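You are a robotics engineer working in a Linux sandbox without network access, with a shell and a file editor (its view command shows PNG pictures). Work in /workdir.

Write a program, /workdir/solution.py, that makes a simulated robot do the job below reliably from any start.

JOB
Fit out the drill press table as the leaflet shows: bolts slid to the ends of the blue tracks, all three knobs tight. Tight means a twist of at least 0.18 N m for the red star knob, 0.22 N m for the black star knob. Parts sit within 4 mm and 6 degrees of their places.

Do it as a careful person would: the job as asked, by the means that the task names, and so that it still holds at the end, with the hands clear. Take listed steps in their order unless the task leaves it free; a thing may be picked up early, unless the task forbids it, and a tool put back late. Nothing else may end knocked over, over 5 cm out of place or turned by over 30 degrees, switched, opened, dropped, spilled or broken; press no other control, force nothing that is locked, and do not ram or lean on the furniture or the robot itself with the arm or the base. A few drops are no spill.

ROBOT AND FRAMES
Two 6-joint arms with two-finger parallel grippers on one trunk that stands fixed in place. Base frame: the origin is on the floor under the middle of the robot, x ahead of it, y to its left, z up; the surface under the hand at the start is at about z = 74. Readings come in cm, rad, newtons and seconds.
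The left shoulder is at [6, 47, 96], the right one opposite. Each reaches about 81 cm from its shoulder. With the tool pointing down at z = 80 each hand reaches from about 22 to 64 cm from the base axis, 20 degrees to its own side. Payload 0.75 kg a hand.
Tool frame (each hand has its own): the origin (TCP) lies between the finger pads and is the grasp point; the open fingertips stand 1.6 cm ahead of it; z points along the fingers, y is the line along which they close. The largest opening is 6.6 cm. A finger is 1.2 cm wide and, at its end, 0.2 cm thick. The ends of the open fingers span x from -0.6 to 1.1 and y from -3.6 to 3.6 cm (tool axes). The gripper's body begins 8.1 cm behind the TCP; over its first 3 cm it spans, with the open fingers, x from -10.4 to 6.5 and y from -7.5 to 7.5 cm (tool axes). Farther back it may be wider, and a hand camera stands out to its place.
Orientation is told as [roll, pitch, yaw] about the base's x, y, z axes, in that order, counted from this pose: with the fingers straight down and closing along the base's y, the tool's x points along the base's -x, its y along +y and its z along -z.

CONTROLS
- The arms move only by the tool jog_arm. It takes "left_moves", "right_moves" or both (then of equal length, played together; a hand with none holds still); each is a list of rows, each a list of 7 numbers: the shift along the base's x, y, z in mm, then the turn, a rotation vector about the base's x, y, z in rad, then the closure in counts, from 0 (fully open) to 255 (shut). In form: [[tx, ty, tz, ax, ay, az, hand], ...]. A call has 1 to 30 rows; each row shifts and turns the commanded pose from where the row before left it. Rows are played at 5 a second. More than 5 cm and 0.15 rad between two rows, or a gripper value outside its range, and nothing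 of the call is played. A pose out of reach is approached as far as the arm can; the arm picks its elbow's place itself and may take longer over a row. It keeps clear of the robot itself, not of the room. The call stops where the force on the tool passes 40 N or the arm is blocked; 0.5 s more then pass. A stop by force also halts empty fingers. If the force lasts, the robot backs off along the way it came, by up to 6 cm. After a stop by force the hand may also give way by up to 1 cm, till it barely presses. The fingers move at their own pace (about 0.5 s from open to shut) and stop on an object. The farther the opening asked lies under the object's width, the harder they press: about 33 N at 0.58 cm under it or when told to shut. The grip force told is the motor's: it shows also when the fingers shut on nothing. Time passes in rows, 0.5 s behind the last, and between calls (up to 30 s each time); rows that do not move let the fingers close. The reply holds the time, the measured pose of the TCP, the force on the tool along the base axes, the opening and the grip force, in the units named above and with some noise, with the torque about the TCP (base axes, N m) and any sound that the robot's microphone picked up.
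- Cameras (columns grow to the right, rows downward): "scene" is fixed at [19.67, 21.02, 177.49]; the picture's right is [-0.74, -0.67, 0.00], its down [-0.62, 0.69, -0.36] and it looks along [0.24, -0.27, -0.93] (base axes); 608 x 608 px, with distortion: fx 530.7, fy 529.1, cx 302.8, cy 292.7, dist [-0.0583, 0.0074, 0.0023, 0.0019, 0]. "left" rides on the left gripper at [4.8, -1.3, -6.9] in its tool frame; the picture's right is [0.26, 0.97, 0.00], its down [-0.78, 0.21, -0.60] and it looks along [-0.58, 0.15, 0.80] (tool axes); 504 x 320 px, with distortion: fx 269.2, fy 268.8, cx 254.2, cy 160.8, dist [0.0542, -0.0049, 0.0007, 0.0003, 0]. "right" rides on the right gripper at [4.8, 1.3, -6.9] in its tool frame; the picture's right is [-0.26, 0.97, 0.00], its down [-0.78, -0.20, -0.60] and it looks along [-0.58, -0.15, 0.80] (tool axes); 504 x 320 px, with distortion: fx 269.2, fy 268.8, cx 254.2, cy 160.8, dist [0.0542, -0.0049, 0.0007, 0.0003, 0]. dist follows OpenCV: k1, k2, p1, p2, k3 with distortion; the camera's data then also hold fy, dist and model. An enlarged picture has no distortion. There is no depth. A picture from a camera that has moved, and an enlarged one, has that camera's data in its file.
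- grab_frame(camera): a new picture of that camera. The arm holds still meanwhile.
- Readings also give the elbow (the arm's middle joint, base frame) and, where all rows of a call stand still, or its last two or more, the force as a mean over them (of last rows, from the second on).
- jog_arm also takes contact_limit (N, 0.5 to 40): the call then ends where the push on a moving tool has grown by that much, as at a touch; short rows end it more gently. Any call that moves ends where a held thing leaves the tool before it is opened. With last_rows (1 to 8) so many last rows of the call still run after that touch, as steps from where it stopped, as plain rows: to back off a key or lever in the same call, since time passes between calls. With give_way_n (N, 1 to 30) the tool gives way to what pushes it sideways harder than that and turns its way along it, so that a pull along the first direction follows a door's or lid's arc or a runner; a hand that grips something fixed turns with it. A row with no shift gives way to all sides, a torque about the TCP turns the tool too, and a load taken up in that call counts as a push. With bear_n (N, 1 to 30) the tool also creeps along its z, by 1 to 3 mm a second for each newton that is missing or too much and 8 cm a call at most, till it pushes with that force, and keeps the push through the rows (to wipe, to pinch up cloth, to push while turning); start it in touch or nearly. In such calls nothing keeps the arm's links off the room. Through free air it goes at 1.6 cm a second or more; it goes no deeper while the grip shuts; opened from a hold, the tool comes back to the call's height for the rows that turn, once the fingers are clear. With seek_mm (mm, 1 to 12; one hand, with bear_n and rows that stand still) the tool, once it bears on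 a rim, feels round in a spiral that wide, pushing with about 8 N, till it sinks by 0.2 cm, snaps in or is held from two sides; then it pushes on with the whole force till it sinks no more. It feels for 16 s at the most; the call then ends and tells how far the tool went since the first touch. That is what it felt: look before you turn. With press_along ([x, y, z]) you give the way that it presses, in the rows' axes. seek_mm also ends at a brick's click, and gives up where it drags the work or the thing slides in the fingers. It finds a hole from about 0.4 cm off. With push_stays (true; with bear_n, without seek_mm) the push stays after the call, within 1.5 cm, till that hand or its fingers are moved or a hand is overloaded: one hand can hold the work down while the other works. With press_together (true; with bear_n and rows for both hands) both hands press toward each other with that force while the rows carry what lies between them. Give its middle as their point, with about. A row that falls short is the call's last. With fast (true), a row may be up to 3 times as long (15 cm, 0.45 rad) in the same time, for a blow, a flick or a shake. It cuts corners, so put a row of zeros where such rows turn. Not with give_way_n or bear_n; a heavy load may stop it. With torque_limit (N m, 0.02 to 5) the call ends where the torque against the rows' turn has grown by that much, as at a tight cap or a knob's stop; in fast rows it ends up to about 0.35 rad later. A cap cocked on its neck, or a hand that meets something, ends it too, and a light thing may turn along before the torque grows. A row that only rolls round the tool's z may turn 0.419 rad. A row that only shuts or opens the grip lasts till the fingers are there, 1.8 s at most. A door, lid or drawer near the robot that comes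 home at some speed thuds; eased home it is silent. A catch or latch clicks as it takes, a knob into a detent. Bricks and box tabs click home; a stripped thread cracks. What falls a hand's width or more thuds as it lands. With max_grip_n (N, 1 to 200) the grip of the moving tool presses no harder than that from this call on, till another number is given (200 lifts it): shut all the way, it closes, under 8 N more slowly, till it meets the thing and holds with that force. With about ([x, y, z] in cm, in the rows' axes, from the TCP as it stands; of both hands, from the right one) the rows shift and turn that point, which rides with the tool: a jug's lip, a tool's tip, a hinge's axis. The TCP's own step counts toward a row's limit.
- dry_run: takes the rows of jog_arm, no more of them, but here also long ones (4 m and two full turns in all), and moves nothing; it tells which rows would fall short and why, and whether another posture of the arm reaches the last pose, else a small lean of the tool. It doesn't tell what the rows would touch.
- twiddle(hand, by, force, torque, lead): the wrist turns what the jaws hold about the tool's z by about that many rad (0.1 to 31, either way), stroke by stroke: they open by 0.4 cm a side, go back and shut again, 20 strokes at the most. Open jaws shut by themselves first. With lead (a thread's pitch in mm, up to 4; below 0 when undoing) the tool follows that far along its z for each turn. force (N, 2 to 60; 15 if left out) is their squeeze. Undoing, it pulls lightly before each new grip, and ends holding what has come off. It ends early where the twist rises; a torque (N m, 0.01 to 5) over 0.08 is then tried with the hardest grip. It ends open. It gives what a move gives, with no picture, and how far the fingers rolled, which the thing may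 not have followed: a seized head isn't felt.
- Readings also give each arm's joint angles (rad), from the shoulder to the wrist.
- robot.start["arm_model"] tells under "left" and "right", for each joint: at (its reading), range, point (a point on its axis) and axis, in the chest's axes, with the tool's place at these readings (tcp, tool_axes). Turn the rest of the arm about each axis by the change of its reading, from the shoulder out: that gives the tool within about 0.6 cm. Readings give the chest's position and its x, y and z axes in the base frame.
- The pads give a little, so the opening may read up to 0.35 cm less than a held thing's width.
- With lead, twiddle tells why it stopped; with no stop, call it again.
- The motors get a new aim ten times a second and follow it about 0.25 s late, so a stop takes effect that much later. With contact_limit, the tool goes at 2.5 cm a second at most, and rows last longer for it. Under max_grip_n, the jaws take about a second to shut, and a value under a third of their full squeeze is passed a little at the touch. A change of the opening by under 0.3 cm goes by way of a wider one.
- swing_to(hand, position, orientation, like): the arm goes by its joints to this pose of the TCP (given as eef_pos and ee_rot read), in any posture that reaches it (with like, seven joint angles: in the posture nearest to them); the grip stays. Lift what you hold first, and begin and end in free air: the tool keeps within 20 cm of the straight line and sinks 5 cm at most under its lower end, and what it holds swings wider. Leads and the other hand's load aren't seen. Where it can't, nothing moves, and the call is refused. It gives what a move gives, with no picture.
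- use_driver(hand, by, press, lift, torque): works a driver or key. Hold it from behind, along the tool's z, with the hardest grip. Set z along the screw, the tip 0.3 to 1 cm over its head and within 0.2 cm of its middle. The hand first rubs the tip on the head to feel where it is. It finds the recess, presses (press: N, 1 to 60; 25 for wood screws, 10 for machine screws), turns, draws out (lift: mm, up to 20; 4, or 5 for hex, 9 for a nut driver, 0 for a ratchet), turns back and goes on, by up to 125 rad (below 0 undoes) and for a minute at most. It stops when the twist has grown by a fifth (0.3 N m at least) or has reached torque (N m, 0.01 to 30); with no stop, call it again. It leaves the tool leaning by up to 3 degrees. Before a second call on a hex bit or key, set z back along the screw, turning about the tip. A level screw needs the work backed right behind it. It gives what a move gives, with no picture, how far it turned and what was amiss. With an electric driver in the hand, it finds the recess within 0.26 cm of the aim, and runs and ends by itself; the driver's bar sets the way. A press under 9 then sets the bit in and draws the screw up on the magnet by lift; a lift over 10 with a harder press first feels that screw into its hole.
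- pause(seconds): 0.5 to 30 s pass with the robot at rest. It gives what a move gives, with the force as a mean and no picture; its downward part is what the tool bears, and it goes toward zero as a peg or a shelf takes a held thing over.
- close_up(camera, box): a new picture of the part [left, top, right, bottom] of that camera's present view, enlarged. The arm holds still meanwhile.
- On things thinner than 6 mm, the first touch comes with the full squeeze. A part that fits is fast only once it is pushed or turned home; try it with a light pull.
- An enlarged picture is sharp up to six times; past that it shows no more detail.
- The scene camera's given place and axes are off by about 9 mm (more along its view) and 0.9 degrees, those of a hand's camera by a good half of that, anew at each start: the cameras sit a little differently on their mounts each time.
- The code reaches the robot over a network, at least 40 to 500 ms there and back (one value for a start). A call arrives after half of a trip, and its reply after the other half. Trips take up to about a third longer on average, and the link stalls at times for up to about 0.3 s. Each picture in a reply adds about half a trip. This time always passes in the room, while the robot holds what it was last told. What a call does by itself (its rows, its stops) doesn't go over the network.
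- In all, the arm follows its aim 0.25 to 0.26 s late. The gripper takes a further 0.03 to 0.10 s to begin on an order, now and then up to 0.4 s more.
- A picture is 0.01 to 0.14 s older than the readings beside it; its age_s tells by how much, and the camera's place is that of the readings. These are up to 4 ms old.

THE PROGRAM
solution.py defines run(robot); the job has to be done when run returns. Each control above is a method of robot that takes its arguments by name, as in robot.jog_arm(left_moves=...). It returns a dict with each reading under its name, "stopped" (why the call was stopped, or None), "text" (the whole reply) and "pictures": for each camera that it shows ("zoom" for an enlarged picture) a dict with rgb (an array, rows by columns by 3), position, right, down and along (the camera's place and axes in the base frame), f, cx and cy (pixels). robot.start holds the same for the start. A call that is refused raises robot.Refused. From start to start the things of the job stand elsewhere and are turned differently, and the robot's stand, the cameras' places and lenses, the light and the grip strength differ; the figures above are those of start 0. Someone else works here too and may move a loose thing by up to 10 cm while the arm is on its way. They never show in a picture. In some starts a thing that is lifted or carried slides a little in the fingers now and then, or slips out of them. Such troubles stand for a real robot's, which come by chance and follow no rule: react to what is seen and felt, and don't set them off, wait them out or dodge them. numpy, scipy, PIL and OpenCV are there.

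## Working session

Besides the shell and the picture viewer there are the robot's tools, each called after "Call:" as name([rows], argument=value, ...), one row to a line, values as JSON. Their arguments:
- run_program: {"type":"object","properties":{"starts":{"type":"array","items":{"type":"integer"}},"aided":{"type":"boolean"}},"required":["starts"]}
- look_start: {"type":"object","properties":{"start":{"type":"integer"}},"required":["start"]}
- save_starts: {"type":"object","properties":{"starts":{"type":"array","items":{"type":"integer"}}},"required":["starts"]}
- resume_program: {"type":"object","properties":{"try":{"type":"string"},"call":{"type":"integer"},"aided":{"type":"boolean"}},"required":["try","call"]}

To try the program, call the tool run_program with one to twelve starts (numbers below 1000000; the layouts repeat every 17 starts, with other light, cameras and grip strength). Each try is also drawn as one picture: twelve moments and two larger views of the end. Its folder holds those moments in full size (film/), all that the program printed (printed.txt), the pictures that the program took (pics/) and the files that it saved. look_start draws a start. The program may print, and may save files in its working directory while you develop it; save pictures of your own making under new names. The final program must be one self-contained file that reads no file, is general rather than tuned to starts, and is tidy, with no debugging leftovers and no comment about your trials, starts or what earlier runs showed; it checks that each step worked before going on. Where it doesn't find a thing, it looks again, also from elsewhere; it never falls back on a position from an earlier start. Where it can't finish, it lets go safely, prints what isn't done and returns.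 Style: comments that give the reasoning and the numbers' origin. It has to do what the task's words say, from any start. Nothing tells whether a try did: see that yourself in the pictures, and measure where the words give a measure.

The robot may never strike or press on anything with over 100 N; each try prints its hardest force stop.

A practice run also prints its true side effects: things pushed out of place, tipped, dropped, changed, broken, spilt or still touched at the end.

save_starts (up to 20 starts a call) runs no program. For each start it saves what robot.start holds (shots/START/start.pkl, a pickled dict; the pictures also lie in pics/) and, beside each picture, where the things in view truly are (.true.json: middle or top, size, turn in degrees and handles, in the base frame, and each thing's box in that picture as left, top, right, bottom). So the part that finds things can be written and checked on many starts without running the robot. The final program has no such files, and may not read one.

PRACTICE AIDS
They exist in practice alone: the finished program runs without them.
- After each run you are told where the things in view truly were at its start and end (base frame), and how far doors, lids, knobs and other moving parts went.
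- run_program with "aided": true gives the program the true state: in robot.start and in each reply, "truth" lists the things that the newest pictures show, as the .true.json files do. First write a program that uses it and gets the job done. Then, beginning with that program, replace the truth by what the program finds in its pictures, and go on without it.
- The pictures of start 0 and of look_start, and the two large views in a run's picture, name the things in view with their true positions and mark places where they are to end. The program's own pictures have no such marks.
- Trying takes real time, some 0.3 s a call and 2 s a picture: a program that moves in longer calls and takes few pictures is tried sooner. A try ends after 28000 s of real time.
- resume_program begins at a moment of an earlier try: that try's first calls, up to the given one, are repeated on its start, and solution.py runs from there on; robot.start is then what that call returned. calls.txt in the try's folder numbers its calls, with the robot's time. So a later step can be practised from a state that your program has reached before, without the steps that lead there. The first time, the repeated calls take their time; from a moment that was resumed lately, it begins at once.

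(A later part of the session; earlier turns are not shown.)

```bash
cd /workdir; cat src/i_handle.py src/dev.py
```

```text
# ---------------------------------------------------------------- picking and placing

LEANS = np.radians([0, 10, 18, 25, 31, 36])  # a leaning tool reaches up to 12 cm farther
SEATED = np.array([0.1, 0.1, 0.03, 0.005, 0.005, 0.02])  # the play of a part in its seat
# What a held part may have done between the pads, along and about level axes with y
# through the pads: nothing, slid straight down, shifted and swung, and that by far.
SLIP = np.array([0.3, 0.02, 0.3, 0.008, 0.08, 0.008])
SLIPS = 0.04 * SLIP, np.array([0.02, 0.01, 0.45, 0.004, 0.01, 0.004]), SLIP, 3 * SLIP
# Where to aim in turn, in cm, when a part does not go in: within the fits' chamfers.
FEELERS = 0.12 * np.array([(0, 0), (0, 0), (1, 0), (-1, 0), (0, 1), (0, -1)])


class Part(Thing):
    """A thing that is handled, and the ways in which the fingers may hold it.

    The pads close over width, on the point middle, side cm to the camera's side
    of the TCP. The fingertips then reach down to the height toe. Setting the
    part down on its way counts as much as detour in strain.
    """

    def __init__(self, belief, name, shape, width, middle, toe, headings, side=0.3,
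                 opening=OPENING, detour=1.0):
        self.width, self.opening, self.detour = width, opening, detour
        bites = (middle[2] - toe - (TIP_ENDS[1, 0] - side) * np.sin(LEANS)) / np.cos(LEANS)
        self.usual = np.array(middle), toe, np.array(
            [pointing(middle, heading, lean) @ shift(-side, 0, bite - TIP)
             for heading in np.radians(headings) for lean, bite in zip(LEANS, bites)])
        self.leaning = np.tile(LEANS > 0, len(headings))
        self.turns = np.array([level(0, 0, 0, a) for a in np.arange(0, 6.2, shape.period)])
        self.seat = self.entrance = None  # where it belongs, and where it is put in
        self.grip = self.origin = None  # the number of the last grip, and where that took it from
        super().__init__(belief, name, shape)

    def put(self, base, spread, parent=None):
        super().put(base, spread, parent)
        if not isinstance(parent, Arm):
            (middle, toe, grips), up = self.usual, self.higher()
            self.middle, self.toe, self.grips = middle + up * UP, toe + up, shift(z=up) @ grips

    def on_board(self):
        return isinstance(self.parent, Thing) and self.parent.shape is BOARD

    def higher(self):
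        """How much higher than usual it is gripped here. Only the board leaves room below."""
        return 0 if self.on_board() else max(0, -self.usual[1] - 0.03)

    def put_back(self):
        """A part that has left the fingers is first looked for where it was taken from."""
        self.put(self.origin.local, self.resting(0.2), self.origin.host)

    def pad(self):
        """The point of the tool that grips it."""
        return apply(inv(self.grips[self.grip]), self.middle)

    def askew(self, yaw):
        """How much of a turn counts. A star or a ring may be turned anyhow."""
        return wrap(yaw, self.shape.period) * (self.shape.period > 1.1)

    def engaged(self):
        """Whether it is caught in its seat, and so cannot be lifted."""
        return False

    def seated(self):
        """Whether it is in its seat, with room to spare on the task's 4 mm and 6 degrees."""
        miss = self.seat.miss(self)
        return norm(miss[:3]) < 0.3 and norm(miss[3:]) < 0.08


class Knob(Part):
    def engaged(self):
        x, y, z = self.seat.miss(self)[:3]
        return np.hypot(x, y) < 0.4 and -0.5 < z < self.seat.entry


class Bolt(Part):
    def engaged(self):
        if not self.seat:
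            return False
        x, y, z = self.seat.miss(self)[:3]
        return np.hypot(x, z) < 0.5 and 0.5 > y > TRACK_MOUTH - FENCE_Y - 0.5

    def seated(self):
        """The track sets its turn, and the fence will stand it upright."""
        miss = self.seat.miss(self)
        return norm(miss[:3]) < 0.3 and miss[1] > -0.17

    def higher(self):
        """Pushed along the track by its top, it would tip and jam."""
        return -1.8 * self.engaged()

    def moves(self):
        """Its pocket holds it, and in the track it can only slide."""
        still, nudged = super().moves()
        return still, (self.resting(0.15) if self.on_board() else
                       self.resting(0.05) + (0, 3, 0, 0, 0, 0) if self.engaged() else nudged)


class Seat:
    """A place on a host, or on the bench.

    A part meets it entry cm above the place, and is clearly in trial cm further
    down. Beside the place, the host rises ground cm above the part's foot.
    """

    def __init__(self, host, local, entry=0.0, ground=0.0, trial=0.5, upright=False):
        self.host, self.local, self.upright = host, local, upright
        self.entry, self.ground, self.trial = entry, ground, trial

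    def pose(self, x=0.0, y=0.0, z=0.0):
        return (self.host.pose() if self.host else np.eye(4)) @ self.local @ shift(x, y, z)

    def on_table(self):
        """Its pose in the table's axes, once its host is in place."""
        return self.host.seat.on_table() @ self.local if self.host.seat else self.local

    def miss(self, part):
        """How far a part is shifted and turned from here."""
        T = inv(self.pose()) @ part.pose()
        return step_of(T @ level(0, 0, 0, part.askew(yaw_of(T)) - yaw_of(T)))


class Handler(Cell):
    """Picks parts up and sets them down, guided by the hand's camera."""

    def holding(self, part, places, upright=False, margin=0.7):
        """The strain of holding a part at these places: by arm, place and grip."""
        poses = places[..., None, :, :] @ part.grips
        cost = np.array([arm.chain.strain(poses, margin) for arm in self.arms])
        return np.where(part.leaning & upright, np.inf, cost)

    def choose(self, part, targets, costs):
        """The best arm, target and grip for which there is room, and their cost.

        The costs are those of holding the part at the targets: by arm, target and grip.
        """
        def has_room(T, points):
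            return self.clearance(T, part.opening, points) > 0.75

        here, points = part.pose(), self.obstacles()
        picking = self.holding(part, here)
        if part.parent in self.arms:
            picking[:] = np.inf
            picking[self.arms.index(part.parent), part.grip] = 0
        else:
            picking[:, [not has_room(here @ grip, points) for grip in part.grips]] = np.inf
        total, points = costs + picking[:, None], self.obstacles(part)
        for index in np.argsort(total, None)[:min(400, np.isfinite(total).sum())]:
            a, target, g = np.unravel_index(index, total.shape)
            if has_room(shift(z=max(0, -part.toe)) @ targets[target] @ part.grips[g], points):
                return self.arms[a], target, g, total.flat[index]
        return None, None, None, np.inf

    def fetch(self, part, targets, costs):
        """Pick a part up for the best of the targets. Returns the arm and the target's number."""
        for _ in range(4):
            arm, target, grip = self.choose(part, targets, costs)[:3]
            if not arm:
                raise Failed(f"no hand can take the {part.name} where it has to go")
            part.grip = grip
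            if arm.held or self.grasp(arm, part):
                return arm, target
        raise Failed(f"the {part.name} could not be gripped")

    def grasp(self, arm, part):
        """Shut the fingers on a part. False if it was elsewhere, or they missed it."""
        planned, grip, pad = part.pose(), part.grips[part.grip], part.pad()

        def stayed():
            moved = step_of(inv(planned) @ part.pose())
            return norm(moved[:3]) < 1.2 and abs(moved[5]) < 0.25

        self.travel(arm, arm.drawn_in(planned @ grip @ shift(1.5, 0, -7)))
        arm.grip(part.opening)
        self.spot(arm.picture(), part)
        if not stayed():
            return False
        # Look again with the fingertips just above it, where little is left to go wrong.
        arm.settle(shift(z=part.shape.high[2] - part.toe + 0.9) @ part.pose() @ grip, pad, 0.15)
        self.spot(arm.picture(apply(part.pose(), part.middle), 2 * part.shape.radius + 4),
                  part, close=True)
        if not stayed():
            return False
        arm.settle(part.pose() @ grip, pad, (0.14, 0.14, 0.1), 3)
        if norm(arm.miss(part.pose() @ grip, pad)[:3]) > 0.3 or not self.shut(arm, part):
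            return False
        # How it sits in the fingers is measured before the lift, so that a slip will show.
        self.fit(arm.picture(apply(part.pose(), part.middle), 2 * part.shape.radius + 4), part, 0.55)
        return True

    @staticmethod
    def shut(arm, part):
        """If the fingers meet the part, it rides in the hand from now on, squared up by the pads."""
        arm.grip(0)
        if not -0.5 < arm.gap - part.width < 0.5:
            arm.grip(part.opening)
            return False
        seen, grip = inv(arm.pose()) @ part.pose(), part.grips[part.grip]
        held = pose(turn([0, turn_of((seen @ grip)[:3, :3])[1], 0]) @ grip[:3, :3].T)
        held[:3, 3] = apply(seen, part.middle) * (1, 0, 1) - held[:3, :3] @ part.middle
        arm.held, part.origin = part, Seat(part.parent, part.local())
        part.put(held, np.zeros(6), arm)
        part.loosen([0.1, 0.04, 0.05, 0.015, 0.02, 0.03], arm.pose() @ shift(*part.pad()))
        return True

    def watch(self, arm, seat, size=None):
        """Look at the held part and at its seat, since either may have moved."""
        part = arm.held
        picture = arm.picture(apply(part.pose(), part.shape.high[2] / 3 * UP) if size else None, size)
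        pads = level(*apply(arm.pose(), part.pad()), np.arctan2(*arm.pose()[:2, 1] * (-1, 1)))
        if (not self.fit(picture, part, part.least, SLIPS, pads, moved=0.55)
                and seat in (part.seat, part.entrance)):  # it can be set aside without that
            raise Failed(f"the {part.name} is not to be made out in the hand")
        if seat.host:
            base, *upper = *seat.host.supports()[::-1], seat.host
            self.spot(picture, base, close=bool(size))
            for thing in upper:
                self.fit(picture, thing, 0.55)

    def aim(self, arm, seat, lift):
        """Of the part's turns that look alike, the one that is held best above its seat."""
        poses = seat.pose(z=lift) @ arm.held.turns @ inv(arm.held.local())
        costs = arm.chain.strain(poses)
        if np.isinf(costs.min()):
            raise Failed(f"the hand does not reach the {arm.held.name}'s place")
        return arm.held.turns[costs.argmin()]

    def lower(self, arm, seat):
        """Guide the held part into its seat, down to where it is to be let go."""
        part, size = arm.held, 2 * arm.held.shape.radius + 4
        facing = self.aim(arm, seat, seat.entry)

        def goal(height, aside=(0, 0)):
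            return seat.pose(*aside, height) @ facing @ inv(part.local())

        def below(height):
            self.watch(arm, seat, size)
            return seat.miss(part)[2] < height

        self.travel(arm, arm.drawn_in(goal(seat.entry + 4)))
        self.watch(arm, seat)
        for aside in FEELERS:
            arm.settle(goal(seat.entry + 0.7, aside), part.local()[:3, 3])
            self.watch(arm, seat, size)
            # A knob stops on its thread, all else before the fingertips touch down.
            toe = apply(inv(part.local()), TIP_ENDS)[:, 2].min()
            end = seat.entry - 0.1 if seat.upright else max(0, seat.ground + 0.12 - toe)
            depth = seat.entry - end
            arm.glide(goal(seat.entry, aside), part.local()[:3, 3], min(depth + 0.1, seat.trial))
            if not below(seat.entry - seat.trial + 0.3 if depth > 0.25 else end + 0.35):
                continue
            if depth < seat.trial:
                return
            arm.proceed(goal(end - 0.1, aside))
            if below(end + 0.35):
                return
        raise Failed(f"the {part.name} does not go into its place")

    @staticmethod
    def release(arm, seat, spread, gap):
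        """Open the fingers; the part should now lie in this seat."""
        part = arm.held
        arm.held, part.doubted = None, True
        yaw = yaw_of(inv(seat.pose()) @ part.pose())
        part.put(seat.local @ level(0, 0, 0, yaw - part.askew(yaw)), spread, seat.host)
        arm.grip(gap)

    def let_go(self, arm, seat, spread=SEATED):
        arm.relax()
        self.release(arm, seat, spread, min(arm.held.width + 1.6, OPENING))
        arm.follow(arm.line(shift(z=4) @ arm.pose()), 1.5)
        arm.grip(OPENING)

    def inspect(self, arm, part):
        """Measure where a part has come to lie, in a close-up with it just above the fingertips."""
        middle = apply(part.pose(), part.shape.high[2] / 2 * UP)
        x, _, z = apply(inv(arm.pose()), middle)
        far = max(z + 1.5, part.shape.radius + 4)
        arm.follow(arm.line(arm.drawn_in(arm.pose() @ shift(x + 0.36 * far - 2.3, 0, z - far))))
        if part.parent:  # only a wide picture tells whether the table has been pushed along
            self.table.loosen(self.table.resting(0.2))
            self.spot(arm.picture(), self.table)
        picture = arm.picture(middle, 2 * part.shape.radius + 6)
        self.fit(picture, self.table, 0.55)
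        if not self.fit(picture, part, 0.5, np.outer((0, 1), [0.4, 0.4, 0.4, 0.1, 0.1, 0.1]),
                        moved=0.6):
            raise Lost(part)
# ================================================================ development only
import ctypes, gzip, os, pickle, sys, threading, time, traceback, types
np.set_printoptions(precision=2, suppress=True, linewidth=200)
LIMIT = 3600; TRUTH = {}
class Dev:
    n = 0; shares = []; seen = []; log = []; truth = {}; pics = 0; t0 = 0; t = 0; k = 0
    def __init__(s, robot):
        s.r = robot; s.start = robot.start; s.Refused = robot.Refused; s.keep('start', {}, robot.start)
    def keep(s, name, kw, r):
        d = {k: v for k, v in r.items() if k not in ('pictures', 'text')}
        if r.get('stopped') or name not in ('jog_arm', 'grab_frame', 'close_up', 'start', 'swing_to'):
            note('   #%d %s %s' % (Dev.n, name, ' | '.join(l for l in r['text'].split('\n') if not l.startswith(('left_', 'right_', 'chest', 't:')) and 'joints allow' not in l)))
        else:
            for l in r['text'].split('\n'):
                if 'sound' in l or 'heard' in l: note('   #%d %s' % (Dev.n, l))
        Dev.t = r.get('t', Dev.t); Dev.log.append((name, kw, d))
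        if r.get('truth'):
            Dev.truth = r['truth']
            for t in r['truth']: TRUTH[t['name'], tuple(t['centre'])] = t
    def __getattr__(s, name):
        def call(**kw):
            if time.time() - Dev.t0 > LIMIT: raise KeyboardInterrupt('watchdog')
            Dev.n += 1; Dev.pics += name in ('grab_frame', 'close_up')
            r = getattr(s.r, name)(**kw); s.keep(name, kw, r); return r
        return call
def note(*a):
    if os.environ.get('MOCK') or os.environ.get('NOSNAP'): print(*a, flush=True)
    else:
        with open('trace.txt', 'a') as f: print(*a, file=f)
def say(*a): note('[%d t%.0f]' % (Dev.n, Dev.t), *a)
def true_of(name):
    return [(t['centre'], t['yaw'], t['tilt']) for t in Dev.truth if name in t['name']]
def overlay(picture, thing, others, label):
    back = inv(picture.camera.pose())
    scene = [(t.shape, back @ t.pose(), t.pose()[2, :3]) for t in {thing, *others} if t.known]
    e = Edges(picture, thing.shape, back @ thing.pose(), scene)
    if not hasattr(picture, 'vis'):
        picture.vis = np.ascontiguousarray(np.clip(picture.rgb[..., ::-1], 0, 255).astype(np.uint8)); Dev.k += 1; picture.tag = '%04d_%d' % (Dev.n, Dev.k % 10); picture.line = 0
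    if len(e.points):
        e.scan(3); off, ok = e.pick(np.zeros(len(e.points)), 1.5)
        for q, o in zip(e.pixels, ok): cv2.circle(picture.vis, tuple(np.rint(q * 16).astype(int).tolist()), 14, (0, 255, 0) if o else (255, 0, 255), -1, cv2.LINE_AA, 4)
    picture.line += 1
    cv2.putText(picture.vis, label, (3, picture.vis.shape[0] + 8 - 13 * picture.line), 0, 0.42, (0, 255, 255), 1)
    cv2.imwrite('o%s.jpg' % picture.tag, picture.vis, [1, 88])
_align = align
def align(picture, thing, others, *a, **k):
    r = _align(picture, thing, others, *a, **k); Dev.shares.append('%s %.2f' % (thing.name[:5], r[0] or -1))
    return r
_fit = Cell.fit
def fit(self, picture, thing, *a, **k):
    Dev.shares = []; r = _fit(self, picture, thing, *a, **k); Dev.seen.append(' '.join(Dev.shares[:1] + [s.split()[-1] for s in Dev.shares[1:]]))
    if not os.environ.get('MOCK') and any('-1' not in s for s in Dev.shares): overlay(picture, thing, self.scenery(), Dev.seen[-1] + ' %s' % r)
    return r
Cell.fit = fit
_confirm = Cell.confirm
def confirm(self, eye, picture, thing, *a):
    Dev.shares = []; r = _confirm(self, eye, picture, thing, *a); note('   confirm %s %s %s %.2f' % (thing.name, a[0][:2, 3], ' '.join(s.split()[-1] for s in Dev.shares), r[0])); return r
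Cell.confirm = confirm
def truth_for(thing):
    key = {'table': 'press table', 'black knob': 'black', 'red knob': 'red star', 'fence': 'cherry fence'}.get(thing.name, thing.name)
    c = apply(thing.pose(), thing.shape.high[2] / 2 * UP); ts = [t for t in Dev.truth if key in t['name']]
    return min(ts, key=lambda t: norm(c - t['centre'])) if ts else None
def versus(job, part):
    """Belief and truth of a part in the table's axes."""
    T = inv(job.table.pose()) @ part.pose(); c = apply(T, part.shape.high[2] / 2 * UP)
    s = '%s bel %s y%.0f t%.1f' % (part.name, c, np.degrees(yaw_of(T)), np.degrees(np.arccos(min(1, T[2, 2]))))
    a, b = truth_for(part), truth_for(job.table)
    if a and b:
        B = level(*b['centre'][:2], BENCH, yaw_of(job.table.pose()) + np.clip(wrap(np.radians(b['yaw']) - yaw_of(job.table.pose())), -1, 1) * (abs(wrap(np.radians(b['yaw']) - yaw_of(job.table.pose()))) > .02))
        s += ' | true-bel %s y%.0f tilt %s' % (apply(inv(B), a['centre']) - c, np.degrees(wrap(np.radians(a['yaw'] - b['yaw']) - yaw_of(T), part.shape.period)), a['tilt'])
    return s
def named_shapes():
    return {**{k: v for k, v in globals().items() if isinstance(v, Shape)}}
def register():
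    m = types.ModuleType('solution'); m.__dict__.update(globals()); sys.modules['solution'] = m
    for v in list(globals().values()):
        if isinstance(v, type) and v.__module__ == __name__: v.__module__ = 'solution'
def snap(job, name, a, k):
    if os.environ.get('MOCK') or os.environ.get('NOSNAP'): return
    names = {id(v): n for n, v in named_shapes().items()}
    class P(pickle.Pickler):
        def persistent_id(s, o):
            if isinstance(o, Shape): return ('shape', names.get(id(o)))
            if isinstance(o, Dev): return ('robot',)
            if isinstance(o, dict) and 'stopped' in o: return ('reply', pickle.dumps({k: v for k, v in o.items() if k not in ('pictures', 'arm_model')}))
            if isinstance(o, np.ndarray) and o.ndim == 3 and o.size > 300000: return ('rgb', getattr(o, 'shape'))
    with gzip.open('s%04d_%s.pkl' % (Dev.n, name), 'wb', 1) as f: P(f).dump((job, name, a, k, Dev.n, Dev.pics))
def unsnap(path, robot):
    class U(pickle.Unpickler):
        def persistent_load(s, p):
            return named_shapes().get(p[1]) if p[0] == 'shape' else robot if p[0] == 'robot' else pickle.loads(p[1]) if p[0] == 'reply' else None
        def find_class(s, module, name):
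            return globals()[name] if module == 'solution' else super().find_class(module, name)
    job, name, a, k, Dev.n, Dev.pics = U(gzip.open(path)).load()
    for arm in job.arms: arm.note(arm.reply) if 0 else refresh(arm)
    return job, name, a, k
def refresh(arm):
    if not hasattr(arm, 'jaws'): arm.jaws = arm.fingers[0]; arm.jaws.name = 'fingers'; arm.jaws.put(np.eye(4), np.zeros(6), arm)
    arm.jaws.shape = jaws_shape(round(arm.gap, 2))
def trace(cls, name, after=None, before=None):
    f = getattr(cls, name)
    def g(self, *a, **k):
        if not any(isinstance(x, Picture) for x in a): snap(self, name, a, k)
        if before: say(name, before(self, *a, **k))
        r = f(self, *a, **k)
        if after: say(name, after(self, r, *a, **k), '<%s>' % ', '.join(Dev.seen[-5:])); Dev.seen = []
        return r
    setattr(cls, name, g)
def errs(j):
    out = []
    for t in j.things:
        if not t.known or t.parent: continue
        key = {'table': 'press table', 'black knob': 'black', 'red knob': 'red star', 'fence': 'cherry fence'}.get(t.name, t.name)
        ts = [x for x in TRUTH.values() if key in x['name']]; P = t.pose()
        if ts and t.name != 'leaflet':
            x = min(ts, key=lambda x: norm(P[:2, 3] - x['centre'][:2])); out.append('%s %.1f/%.0f' % (t.name[:3], norm(P[:2, 3] - x['centre'][:2]), np.degrees(wrap(yaw_of(P) - np.radians(x['yaw']), t.shape.period))))
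    return ' '.join(out) + ' leaf %s' % j.leaflet.known + ' off ' + ' '.join(str(np.rint(j.belief.x[a.offsets] * 1e3).astype(int)) for a in j.arms)
trace(Job, 'calibrate', lambda j, r, arm: '%s %s' % (r, j.belief.x[arm.camera.own][:3])); trace(Job, 'recognise', lambda j, r, t: '%s %s' % (t.name, r))
trace(Job, 'recover', before=lambda j: 'doubted %s' % [t.name for t in j.things if t.doubted]); trace(Job, 'hook', lambda j, r, by: errs(j)); trace(Job, 'relocate', lambda j, r, t: versus(j, t))
for _n in ('fit_bolt', 'fit_plain', 'fit_knob', 'place_table'): trace(Job, _n)
trace(Job, 'survey', lambda j, r: errs(j))
trace(Job, 'route', lambda j, r: '%s %s' % (r[0][-1], [t.name for t in r[1]]))
trace(Job, 'grasp', lambda j, r, arm, part: '%s %s %s gap %.2f lean %.0f miss %s' % (arm.side, part.name, r, arm.gap, np.degrees(np.arccos(-arm.pose()[2, 2])), arm.miss(part.pose() @ part.grips[part.grip], part.pad())[:3]))
trace(Job, 'watch', lambda j, r, arm, seat, *a: 'miss %s %s hand %s F %s %s' % (seat.miss(arm.held)[:3], np.degrees(seat.miss(arm.held)[3:]).round(), apply(arm.held.local(), arm.held.middle) - arm.held.pad(), np.round(arm.reply[arm.side + '_force']), versus(j, arm.held).split('|')[-1]))
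trace(Job, 'inspect', lambda j, r, arm, part: '%s %s %s' % (part.seated(), part.seat.miss(part)[:3], versus(j, part)))
trace(Job, 'set_aside', lambda j, r, part, *a: versus(j, part))
trace(Job, 'pull', lambda j, r, way: errs(j))
trace(Job, 'regrip', lambda j, r, arm: '%s off %s %s' % (arm.held.seat.miss(arm.held)[:3], apply(arm.held.local(), arm.held.middle) - arm.held.pad(), versus(j, arm.held).split('|')[-1]))
_roll = Arm.roll
def roll(arm, by, *a):
    r = _roll(arm, by, *a)
    if by > 0: say('  tighten q6 %.3f tw %.2f gap %.2f' % (arm.q[5], arm.twist(), arm.gap))
    return r
Arm.roll = roll
_print = print
def print(*a, **k):
    _print(*a, **k)
    if str(a[0]).startswith(('Trying', 'Giving')) and not os.environ.get('MOCK'): say('!!', *a, '<%s>' % ', '.join(Dev.seen[-5:]))
def guarded(main):
    def run(robot):
        register(); Dev.t0 = time.time(); me = threading.get_ident(); done = threading.Event()
        def dog():
            last = -1
            while not done.wait(120):
                if Dev.n == last or time.time() - Dev.t0 > LIMIT + 60:
                    print('WATCHDOG', flush=True)
                    ctypes.pythonapi.PyThreadState_SetAsyncExc(ctypes.c_ulong(me), ctypes.py_object(KeyboardInterrupt))
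                    if not done.wait(60): os._exit(3)
                last = Dev.n
        threading.Thread(target=dog, daemon=True).start()
        try: main(Dev(robot))
        except BaseException as e:
            m = '%r at %s' % (e, ' '.join('%s:%d' % (f.name, f.lineno) for f in traceback.extract_tb(e.__traceback__) if f.name != 'g')); print(m); say(m)
        finally:
            done.set(); print('end; pictures', Dev.pics, 'cpu %.0f real %.0f' % (time.process_time(), time.time() - Dev.t0)); pickle.dump(Dev.log, open('log.pkl', 'wb'))
    return run
def resumed(robot):
    import base64, io
    job, name, a, k = unsnap(io.BytesIO(base64.b64decode(SNAP)), robot)
    for arm in job.arms: arm.robot = robot; arm.reply = robot.start
    return job, name, a, k
```

```bash
cd /workdir; cat src/k_job.py
```

```text
# ---------------------------------------------------------------- the job

WRIST = 2.62  # strokes of five sixths of a turn, within the last joint's range of 3.05
TIGHT = 0.4  # N m as read: the task's 0.22, the wrist's friction of up to 0.1, and some to spare


class Job(Planner):
    """The leaflet's steps."""

    def __init__(self, robot):
        super().__init__(robot)
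        add, around = self.add, range(0, 360, 15)
        # The table is gripped by the strip between its pocket and its front edge.
        strip = POCKET_Y - POCKET_WIDTH / 2 - TRACK_MOUTH
        self.table = add(Part, "table", TABLE, strip, (0, TRACK_MOUTH + strip / 2, 2.0), 1.55,
                         (0, 180))
        self.board = add(Thing, "hardware board", BOARD)
        self.fence = add(Part, "fence", FENCE, 4.0, (0, 0, 2.6), 1.6, (0, 180), detour=2.0)
        self.insert = add(Part, "insert", INSERT, 5.6, (0, 0, 1.1), 0.55, (0, 90, 180, 270))
        self.block = add(Part, "stop block", STOP_BLOCK, 3.6, (0, 0, 3.35), 2.5, (90, 270))
        # A knob is held in two opposite hollows, on the axis that the wrist turns about.
        self.knobs = [add(Knob, name, shape, width, (0, 0, 1.55), 0.75, range(0, 360, 60), side=0)
                      for name, shape, width in [("black knob", BLACK_KNOB, 3.55)] * 2
                      + [("red knob", RED_KNOB, 2.65)]]
        self.bolts = [add(Bolt, "bolt", BOLT, 0.79, (0, 0, 4.6), 3.6, around, opening=2.8,
                          detour=3.0) for _ in range(2)]
        # A washer overhangs its rib on two sides; there the fingers get past it.
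        self.washers = [add(Part, "washer", WASHER, 2.4, (0, 0, WASHER_TOP / 2), -0.42,
                            (60, 90, 120, 240, 270, 300), side=0.5, opening=3.8, detour=3.0)
                        for _ in range(2)]
        self.leaflet = add(Thing, "leaflet", LEAFLET)
        self.parts = [*self.bolts, self.insert, self.fence, *self.washers, *self.knobs[:2],
                      self.block, self.knobs[2]]
        self.undone = list(self.parts)
        for parts, places, z in ((self.bolts, BOLT_PLACES, BOLT_SEAT),
                                 (self.washers, WASHER_PLACES, RIB_TOP)):
            for part, x in zip(parts, places):
                part.put(shift(x, 0, z), part.resting(0.1) * (1, 1, 1, 1, 1, 0.5), self.board)

    def assign_seats(self):
        """Of two like parts, the one that lies farther left goes to the track farther left."""
        def leftward(parts):
            return sorted(parts, key=lambda part: part.pose()[1, 3])

        table, fence = self.table, self.fence
        tracks = np.array([-TRACK_X, TRACK_X]) * (1 if table.pose()[1, 0] > 0 else -1)
        fence_top = TABLE_TOP + FENCE_TOP - CHANNEL_FLOOR  # above a bolt's foot
        free = BOLT_LENGTH - fence_top  # of a bolt, above the fence
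        for x, bolt, washer, knob in zip(tracks, leftward(self.bolts), leftward(self.washers),
                                         leftward(self.knobs[:2])):
            bolt.seat = Seat(table, shift(x, FENCE_Y, CHANNEL_FLOOR))
            bolt.entrance = Seat(table, shift(x, TRACK_MOUTH - HEAD_LENGTH / 2 - 0.3,
                                              (CHANNEL_FLOOR + CHANNEL_ROOF - HEAD_HEIGHT) / 2))
            washer.seat = Seat(bolt, shift(z=fence_top), free)
            knob.seat = Seat(bolt, shift(z=fence_top + WASHER_TOP), free - WASHER_TOP, upright=True)
        depth = TABLE_TOP - POCKET_FLOOR
        self.insert.seat = Seat(table, shift(0, POCKET_Y, POCKET_FLOOR), depth, depth)
        fence.seat = Seat(table, shift(0, FENCE_Y, TABLE_TOP), FENCE_TOP + free)
        # The block's legs meet the fence first, and its bore the stud 0.6 cm later.
        self.block.seat = Seat(fence, shift(STUD_X, 0, FENCE_TOP - BLOCK_ROOF), BLOCK_ROOF,
                               BLOCK_ROOF, trial=1.15)
        block_top = FENCE_TOP + BLOCK_TOP - BLOCK_ROOF
        self.knobs[2].seat = Seat(fence, shift(STUD_X, 0, block_top), STUD_TOP - block_top,
                                  upright=True)

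    # ---- getting ready

    def survey(self):
        """Find everything. Seeing the same things from the hands calibrates the arms."""
        for arm in self.arms:
            self.park(arm)
        for arm in self.arms:
            if not any(self.calibrate(arm) for _ in range(3)):
                raise Failed(f"the {arm.side} camera does not show its fingers")
        self.find([self.leaflet], needed=False)
        self.find([self.table, self.board, self.fence, self.insert, self.block, *self.knobs])
        for arm in self.arms:
            own = min((self.fence, self.board),
                      key=lambda thing: norm(thing.pose()[:3, 3] - arm.chain.shoulder))
            for thing in (self.table, own):
                self.hover(arm, thing)
                picture = arm.picture()
                self.spot(picture, thing)
                for other in self.things:
                    if other.known and not other.parent and other not in (thing, self.leaflet):
                        self.fit(picture, other, 0.65)
        self.assign_seats()

    def place_table(self):
        """Slide the table to where the hands reach its seats, after clearing the way."""
        for _ in range(8):
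            way, blocking = self.route()
            if not blocking and not way.any():
                return
            for part in blocking:
                self.set_aside(part, *self.detours(part, way))
            if not blocking:
                self.pull(way)
        raise Failed("the table does not get to its place")

    def pull(self, way):
        """Slide the table along its way, as far as one hand reaches."""
        table = self.table
        places = spread_over(table.pose(), way)
        worst = np.maximum.accumulate(self.holding(table, places), 1)
        if np.isinf(worst[:, :3].min((0, 2))).any():
            return self.hook(way[:7][-1])
        arm, last = self.fetch(table, places, worst - 0.3 * np.arange(len(way))[:, None])
        if norm(step_of(inv(places[0]) @ table.pose())[:3]) < 1.5:
            poses = spread_over(arm.pose(), way[:last + 1])
            if arm.follow([arm.joints_for(T) for T in poses], 1.5):
                lag = (poses[-1] - arm.pose())[:3, 3]  # the table's drag holds the hand back
                arm.proceed(shift(*lag[:2]) @ poses[-1], 1.5)
        T = table.pose()
        self.let_go(arm, Seat(None, level(*T[:2, 3], BENCH, yaw_of(T))), table.resting(0.7))
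        self.hover(arm, table)
        self.spot(arm.picture(), table)

    def hook(self, by):
        """Drag the table with shut fingers in its pocket, when its front strip is out of reach."""
        table = self.table
        arm = self.nearest(table)
        self.hover(arm, table)
        self.spot(arm.picture(), table)
        place = apply(table.pose(), (0, POCKET_Y, POCKET_FLOOR + 0.3))
        poses = np.array([pointing(place, arm.bearing(place), lean) @ shift(*-TIP_ENDS.mean(0))
                          for lean in LEANS])
        strain = arm.chain.strain(poses)
        if np.isinf(strain.min()):
            raise Failed("the table is out of reach")
        T = poses[strain.argmin()]
        arm.grip(0)
        self.travel(arm, shift(z=3) @ T)
        arm.settle(T, TIP * UP, 0.2)
        table.put(shift(*by) @ table.pose(), table.resting(1.5))
        arm.proceed(shift(*by + 2.3 * unit(by)) @ T, 1.5)  # the fingers start 2.3 cm from the wall
        arm.relax()
        arm.follow(arm.line(shift(z=4) @ arm.pose()), 1.5)
        arm.grip(OPENING)
        self.relocate(table)

    def set_aside(self, part, spots, costs):
        """Set a part down on the best of these spots."""
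        table = self.table.pose()
        arm, k = self.fetch(part, shift(z=0.6) @ spots, costs)
        seat = (Seat(self.table, inv(table) @ spots[k]) if spots[k, 2, 3] > BENCH + 1
                else Seat(None, spots[k]))
        self.lower(arm, seat)
        self.let_go(arm, seat, part.resting(0.25))
        self.inspect(arm, part)

    def bring(self, part):
        """Get a part into a hand that can take it to its seat, if need be by a detour."""
        seat = part.entrance or part.seat
        for detours_made in range(3):
            targets = seat.pose(z=seat.entry + 0.5) @ part.turns
            seating = self.seating(part, self.table.pose()[None])[:, 0]
            direct = self.choose(part, targets, seating)[3] - part.detour - 2 * detours_made
            if direct < 0:
                break
            spots, costs = self.detours(part, np.zeros((1, 3)))
            if direct <= self.choose(part, shift(z=0.6) @ spots, costs)[3]:
                break
            self.set_aside(part, spots, costs)
        return self.fetch(part, targets, seating)[0]

    # ---- the steps

    def feed(self, bolt):
        """Bring a bolt's head into the mouth of its track, and slide it on.

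        The head has only 1 mm of play up and down. But its nose fits 3.5 mm deep
        between the lips. So it comes down through them at a slant, which leaves
        3 mm of play, lands on the channel's floor, and goes on from that height.
        """
        arm, seat = self.bring(bolt), bolt.entrance
        facing = self.aim(arm, seat, 0)

        def goal(forward, up):
            return seat.pose(0, forward, up) @ facing @ inv(bolt.local())

        mouth = seat.pose(y=HEAD_LENGTH / 2 + 1.5)[:3, 3]
        self.travel(arm, arm.drawn_in(goal(next(
            (y for y in (-0.7, 2, 4, 6) if arm.sees(goal(y, 4), mouth)), 9), 4)))
        self.watch(arm, seat)
        slant, foot = 0.6, bolt.local()[:3, 3]
        back = UP - slant * self.table.pose()[:3, 1]
        for landing in (0.68, 0.68, 0.55, 0.85, 0.68):  # the nose is at the mouth at 0.3
            arm.settle(goal(landing - 1.3 * slant, 1.2), foot, 0.1, back=back)
            self.watch(arm, seat, 8)
            depth = -0.4  # the floor is at -0.1; the rest presses on it with 2 N
            arm.glide(goal(landing, -0.1), foot, -0.1 - depth, back)
            for _ in range(2):
                if seat.miss(bolt)[2] > 0.05:  # the arm lags, or the head lies on the lips
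                    depth -= min(seat.miss(bolt)[2] + 0.1, 0.35)
                    arm.proceed(goal(landing + 0.2, depth), 0.3)
            if abs(seat.miss(bolt)[2] + 0.1) < 0.25:
                arm.proceed(goal(1.9, depth), 0.5)
                inside = goal(3.5, depth)
                self.watch(arm, seat, 8)
                if seat.miss(bolt)[1] > 1.0 and seat.miss(bolt)[2] < 0.3:  # on the lips: 0.7
                    return self.slide(arm, inside)
            arm.follow(arm.line(arm.drawn_in(goal(-0.5, seat.miss(bolt)[2]))), 1.0)
        raise Failed("the bolt does not go into its track")

    def slide(self, arm, T):
        """Slide the held bolt along its track till the hand is at T, and let it stand there."""
        bolt = arm.held
        arm.proceed(T)
        short = min(bolt.seat.miss(bolt)[1], 0)
        self.let_go(arm, Seat(self.table, bolt.seat.local @ shift(y=short)),
                    SEATED * (0.5, 3, 1, 3, 3, 3))
        self.inspect(arm, bolt)

    def fit_bolt(self, bolt):
        if not bolt.engaged():
            self.feed(bolt)
        for _ in range(4):
            if not bolt.engaged() or bolt.seated():
                return
            along = self.table.pose()[:3, 1]
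            way = np.outer(np.linspace(0, -bolt.seat.miss(bolt)[1], 8), along)
            worst = np.maximum.accumulate(self.holding(bolt, spread_over(bolt.pose(), way)), 1)
            arm, last = self.fetch(bolt, spread_over(bolt.pose(), way),
                                   worst - 0.5 * np.arange(8)[:, None])
            # Aiming 0.6 cm too far presses it home with 3 N, less than slides the table.
            left = (0.6 - bolt.seat.miss(bolt)[1]) * last / 7
            self.slide(arm, shift(*left * along + 0.08 * UP) @ arm.pose())

    def fit_plain(self, part):
        if part.parent in self.arms or not part.seated():
            arm = self.bring(part)
            self.lower(arm, part.seat)
            self.let_go(arm, part.seat)
            self.inspect(arm, part)

    @staticmethod
    def stroke(arm):
        """Turn the held knob on, to the wrist's end or till it resists. True once it is tight."""
        goal = arm.joints_for(shift(z=-0.1) @ arm.pose())  # it sinks by the thread's pitch
        goal[5] = WRIST
        for _ in range(4):
            if arm.q[5] > WRIST or arm.follow([goal], torque_limit=0.12) and arm.twist() < 0.15:
                break
            # The twist then grows by 1 N m to the radian, and reads up to 0.05 N m off.
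            twists = [0.0, 0.0]
            while (arm.q[5] < WRIST + 0.3 and len(twists) < 40
                   and (len(twists) < 7 or max(twists[-2:]) > 0.12)):
                arm.roll(0.04 if twists[-1] < 0.28 else 0.02)
                twists.append(arm.twist())
                if np.mean(twists[-3:]) > TIGHT:
                    return True
        return False

    def regrip(self, arm):
        """Let the knob stand on its thread, turn the wrist back, and take it again."""
        knob, seat = arm.held, arm.held.seat
        height = np.clip(seat.miss(knob)[2], 0, seat.entry)
        self.release(arm, Seat(seat.host, seat.local @ shift(z=height)),
                     SEATED * (1, 1, 5, 2, 2, 3), OPENING)
        arm.roll(-np.round((arm.q[5] + WRIST) / knob.shape.period) * knob.shape.period)
        picture = arm.picture()
        self.spot(picture, self.table)
        if not self.fit(picture, knob, 0.45, np.outer((0, 1), [0.3, 0.3, 0.3, 0.05, 0.05, 0.2]),
                        moved=0.55):
            raise Lost(knob)
        knob.grip = min(np.flatnonzero(~knob.leaning), key=lambda grip: norm(
            arm.miss(knob.pose() @ knob.grips[grip], knob.pad())[3:]))
        # Gripping it a little towards the track's end keeps the bolt there.
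        short = seat.on_table()[1, 3] - (inv(self.table.pose()) @ knob.pose())[1, 3]
        goal = (shift(*np.clip(short, 0, 0.15) * self.table.pose()[:3, 1])
                @ knob.pose() @ knob.grips[knob.grip])
        miss = arm.miss(goal, knob.pad())
        if norm(miss[:2]) > 0.12 or abs(miss[2]) > 0.2 or abs(miss[5]) > 0.15:
            arm.settle(goal, knob.pad(), (0.1, 0.1, 0.2), 3)
        if not self.shut(arm, knob):
            raise Lost(knob)

    def fit_knob(self, knob):
        if knob.engaged():
            here = knob.pose()[None]
            arm = self.fetch(knob, here, self.holding(knob, here, upright=True))[0]
        else:
            arm = self.bring(knob)
            self.lower(arm, knob.seat)
        for _ in range(20):  # twice as many strokes as the thread is long
            if self.stroke(arm):
                break
            self.regrip(arm)
        else:
            raise Failed(f"the {knob.name} does not get tight")
        self.let_go(arm, knob.seat, SEATED * (1, 1, 1, 1, 1, 20))
        self.inspect(arm, knob)

    def fit_part(self, part):
        (self.fit_bolt if part.entrance else
         self.fit_knob if part.seat.upright else self.fit_plain)(part)
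        if not part.seated():
            raise Failed(f"the {part.name} does not sit in its place")
        self.undone.remove(part)

    # ---- when a step fails

    def relocate(self, thing):
        """Find a thing again: where it was thought to be, in its seat, or anywhere."""
        before, places = thing.pose(), [Seat(thing.parent, thing.local())]
        if self.recognise(thing):
            if norm((thing.pose() - before)[:3, 3]) < 0.7:
                thing.least -= 0.08  # it was there all along, and may merely show badly
            return
        if thing.parent:  # what it lies on may have been taken for being where it is not
            self.find(thing.supports()[-1:])
        if isinstance(thing, Part) and thing.origin and thing.seat:
            places.append(thing.seat)
        for place in places[not thing.parent:]:
            thing.put(place.local, thing.resting(0.15), place.host)
            if self.recognise(thing):
                return
        thing.put(places[0].local, thing.resting(0.15), places[0].host)
        self.find([thing])
        if norm((thing.pose() - before)[:3, 3]) < 0.7:
            thing.least -= 0.08

    def recover(self):
        """Let go of what cannot be lifted, and find again whatever is in doubt."""
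        self.free_hands()
        for thing in self.things:
            if thing.doubted and thing.parent not in self.arms:
                self.relocate(thing)

    def free_hands(self):
        for arm in self.arms:
            part = arm.held
            if not part:
                arm.grip(OPENING)
            elif part is self.table or part.engaged():
                host = part.seat and part.seat.host
                self.let_go(arm, Seat(host, inv(host.pose()) @ part.pose() if host
                                      else part.pose()), part.resting(0.3))

    def set_all_aside(self):
        for arm in self.arms:
            if arm.held:
                self.set_aside(arm.held, *self.detours(arm.held, np.zeros((1, 3))))

    def attempt(self, step, *details):
        """Do a step, with up to seven more tries. Every third one begins with a new grip."""
        for failures in range(8):
            try:
                if failures:
                    self.recover()
                if failures in (3, 6):
                    self.set_all_aside()
                return step(*details)
            except Failed as trouble:
                if failures == 7:
                    raise
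                print(f"Trying again: {trouble}.")

    def do(self):
        self.attempt(self.survey)
        self.attempt(self.place_table)
        for part in self.parts:
            self.attempt(self.fit_part, part)

    def withdraw(self):
        """Set down whatever a hand still holds, and fold both arms."""
        with contextlib.suppress(Failed, self.robot.Refused):
            self.free_hands()
            self.set_all_aside()
        for arm in self.arms:
            with contextlib.suppress(Failed, self.robot.Refused):
                self.park(arm)


def run(robot):
    job = Job(robot)
    try:
        job.do()
    except (Failed, robot.Refused) as trouble:
        print(f"Giving up: {trouble}.")
    job.withdraw()
    print("Not done: " + ", ".join(part.name for part in job.undone) if job.undone
          else "All parts are in place and the knobs are tight.")
```

```bash
cd /workdir; cat tmp/mock.py tmp/mockrun.py tmp/mockall.sh; cat tmp/tr.sh tmp/ed.py
```

```text
"""Kinematic mock robot: checks row limits and reach, no physics. Pictures are the start's."""
import pickle,json,numpy as np,sys
sys.path.insert(0,'/workdir/tmp')
from lib import Chain,pose,squared,turn,turn_of,norm,inv,JOINTS,SAG,FRICTION,DOWN,TICK,Rotation,Picture
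class Mock:
    class Refused(Exception): pass
    def __init__(s,n):
        s.start=pickle.load(open('/workdir/shots/%d/start.pkl'%n,'rb'))
        s.truth=json.load(open('/workdir/shots/%d/pics/000_scene.true.json'%n))['things']; s.start['truth']=s.truth
        ch=pose(squared(s.start['chest axes']),s.start['chest position']); s.t=0; s.calls=0
        s.a={}
        for k in ('left','right'):
            c=Chain(s.start['arm_model'][k],ch); q=c.signs*np.array(s.start[k+'_joint angles'])[JOINTS]
            s.a[k]=dict(c=c,q=q,T=c.forward(q+SAG)[0],g=0,m=inv(c.forward(q)[0])@Picture(s.start['pictures'][k],None).read)
    def reply(s):
        s.calls+=1
        if s.calls>20000: raise KeyboardInterrupt('too many calls')
        r=dict(t=s.t,stopped=None,text='',truth=s.truth)
        for k,a in s.a.items():
            q=np.round(a['q']/TICK)*TICK; T=a['c'].forward(q)[0]
            r[k+'_eef_pos']=T[:3,3]; r[k+'_ee_rot']=Rotation.from_matrix(T[:3,:3]@DOWN).as_euler('xyz'); r[k+'_finger_gap']=6.6*(1-a['g']/255)
            r[k+'_force']=[0,0,0]; r[k+'_torque']=[0,0,0]; r[k+'_gripper_force']=0; r[k+'_joint angles']=list(np.insert(a['c'].signs*q,2,0))
        return r
    def jog_arm(s,left_moves=None,right_moves=None,**kw):
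        for k,rows in (('left',left_moves),('right',right_moves)):
            if not rows: continue
            a=s.a[k]; assert 1<=len(rows)<=30
            for r in rows:
                assert np.isfinite(r).all() and norm(np.array(r[:3]))<=50 and norm(np.array(r[3:6]))<=(0.41 if norm(np.cross(r[3:6],a['T'][:3,2]))<0.002 else 0.15) and 0<=r[6]<=255,r
                a['T']=pose(turn(r[3:6])@a['T'][:3,:3],a['T'][:3,3]+np.array(r[:3])/10); a['g']=r[6]
                c=a['c'].inverse(a['T']); assert norm(a['c'].forward(c)[0][:3,3]-a['T'][:3,3])<0.3,('out of reach',k,a['T'][:3,3])
                a['q']=np.clip(a['q'],c-SAG*1.2-FRICTION*.9,c-SAG*1.2+FRICTION*.9); s.t+=0.2
                assert a['c'].forward(a['q'])[0][2,3]>73.5,'in the bench'
        s.t+=0.7; return s.reply()
    def pic(s,k):
        p=dict(s.start['pictures'][k])
        if k in s.a:
            a=s.a[k]; T=a['c'].forward(np.round(a['q']/TICK)*TICK)[0]@a['m']; p.update(right=T[:3,0],down=T[:3,1],along=T[:3,2],position=T[:3,3])
        s.t+=0.2; s.calls+=1; return p
    def grab_frame(s,camera): return dict(text='',pictures={camera:s.pic(camera)})
    def close_up(s,camera,box): return dict(text='',pictures={'zoom':s.pic(camera)})
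    def swing_to(s,hand,position,orientation,like=None):
        a=s.a[hand]; a['T']=pose(Rotation.from_euler('xyz',orientation).as_matrix()@DOWN,position); a['q']=a['c'].inverse(a['T']); return s.reply()
    def pause(s,seconds): s.t+=seconds; return s.reply()
    def twiddle(s,hand,**kw): s.a[hand]['g']=0; return s.reply()
"""Kinematic run of the whole job with perception stubbed by the truth."""
import sys,os; os.environ['MOCK']='1'; sys.path[:0]=['/workdir','/workdir/tmp']
import numpy as np, solution as S, mock
from lay import truth
def main(n,quiet=False):
    tr=truth(n); R=mock.Mock(n)
    def find(j,things,needed=True):
        for a in j.arms: j.park(a)
        if j.outline is None:
            o=S.Survey(S.Picture(R.start['pictures']['scene'],j.camera)).bench(); j.outline=S.apply(S.inv(j.camera.pose()),np.c_[S.rectangle(min(27,np.sort(o[:,0])[1]),88,-60,70),np.full(4,74)])
        k=0
        for t in things:
            if t.name=='leaflet': t.put(S.level(67,2,74,-np.pi/2),np.zeros(6)); continue
            key={'table':'press table','black knob':'black','red knob':'red star','fence':'cherry fence'}.get(t.name,t.name)
            g=[x for x in tr if key in x['name']]; x=g[k if key=='black' else 0]; k+=key=='black'
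            t.put(S.level(*x['centre'][:2],74,np.radians(x['yaw'])),np.zeros(6))
    S.Cell.find=find; S.Cell.fit=lambda *a,**k:True; S.Picture.cover=lambda *a:None
    g=S.Arm.grip
    def grip(a,gap):
        import inspect
        f=inspect.currentframe().f_back
        g(a,f.f_locals['part'].width if gap==0 else gap)
    S.Arm.grip=grip
    def twist(a):
        k=a.held; k.n=getattr(k,'n',0)+1; return 0.5 if k.n>8 else 0.03
    S.Arm.twist=twist
    S.run(R)
if __name__=='__main__': main(int(sys.argv[1]))
cd /workdir/tmp/w; L=${@:-$(seq 0 16)}
echo $L | tr ' ' '\n' | OMP_NUM_THREADS=1 xargs -P2 -I{} sh -c 'timeout 250 python3 ../mockrun.py {} > m{}.txt 2>&1'
for n in $L; do echo "$n: aside: $(grep '] set_aside' m$n.txt | awk '{print $5}' | tr '\n' ' ') pulls $(grep -c ' pull ' m$n.txt) leans $(grep '] grasp' m$n.txt | sed 's/.*grasp \(.\)[a-z]* \(..\).*lean \([0-9]*\).*/\1\2\3/' | tr '\n' ' ') $(grep 'Giving\|Error' m$n.txt | tail -1) $(tail -1 m$n.txt | cut -d' ' -f1,2)"; done
#!/bin/bash
# tr.sh run from to : compact trace
grep -v "confirm" /workdir/runs/$1/trace.txt | awk -v a=$2 -v b=$3 '{n=$1; gsub(/[\[#]/,"",n); if (n+0>=a && n+0<=b) print}' | sed 's/  */ /g; s/\[ /[/g; s/true-bel //; s/ \]/]/g' | cut -c1-${4:-200}
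def sub(f,a,b):
    s=open('/workdir/src/'+f).read(); assert a in s,(f,a[:70]); open('/workdir/src/'+f,'w').write(s.replace(a,b,1))
def between(f,a,b,new):
    s=open('/workdir/src/'+f).read(); i=s.index(a); j=s.index(b,i+1) if b else len(s); open('/workdir/src/'+f,'w').write(s[:i]+new+s[j:])
```

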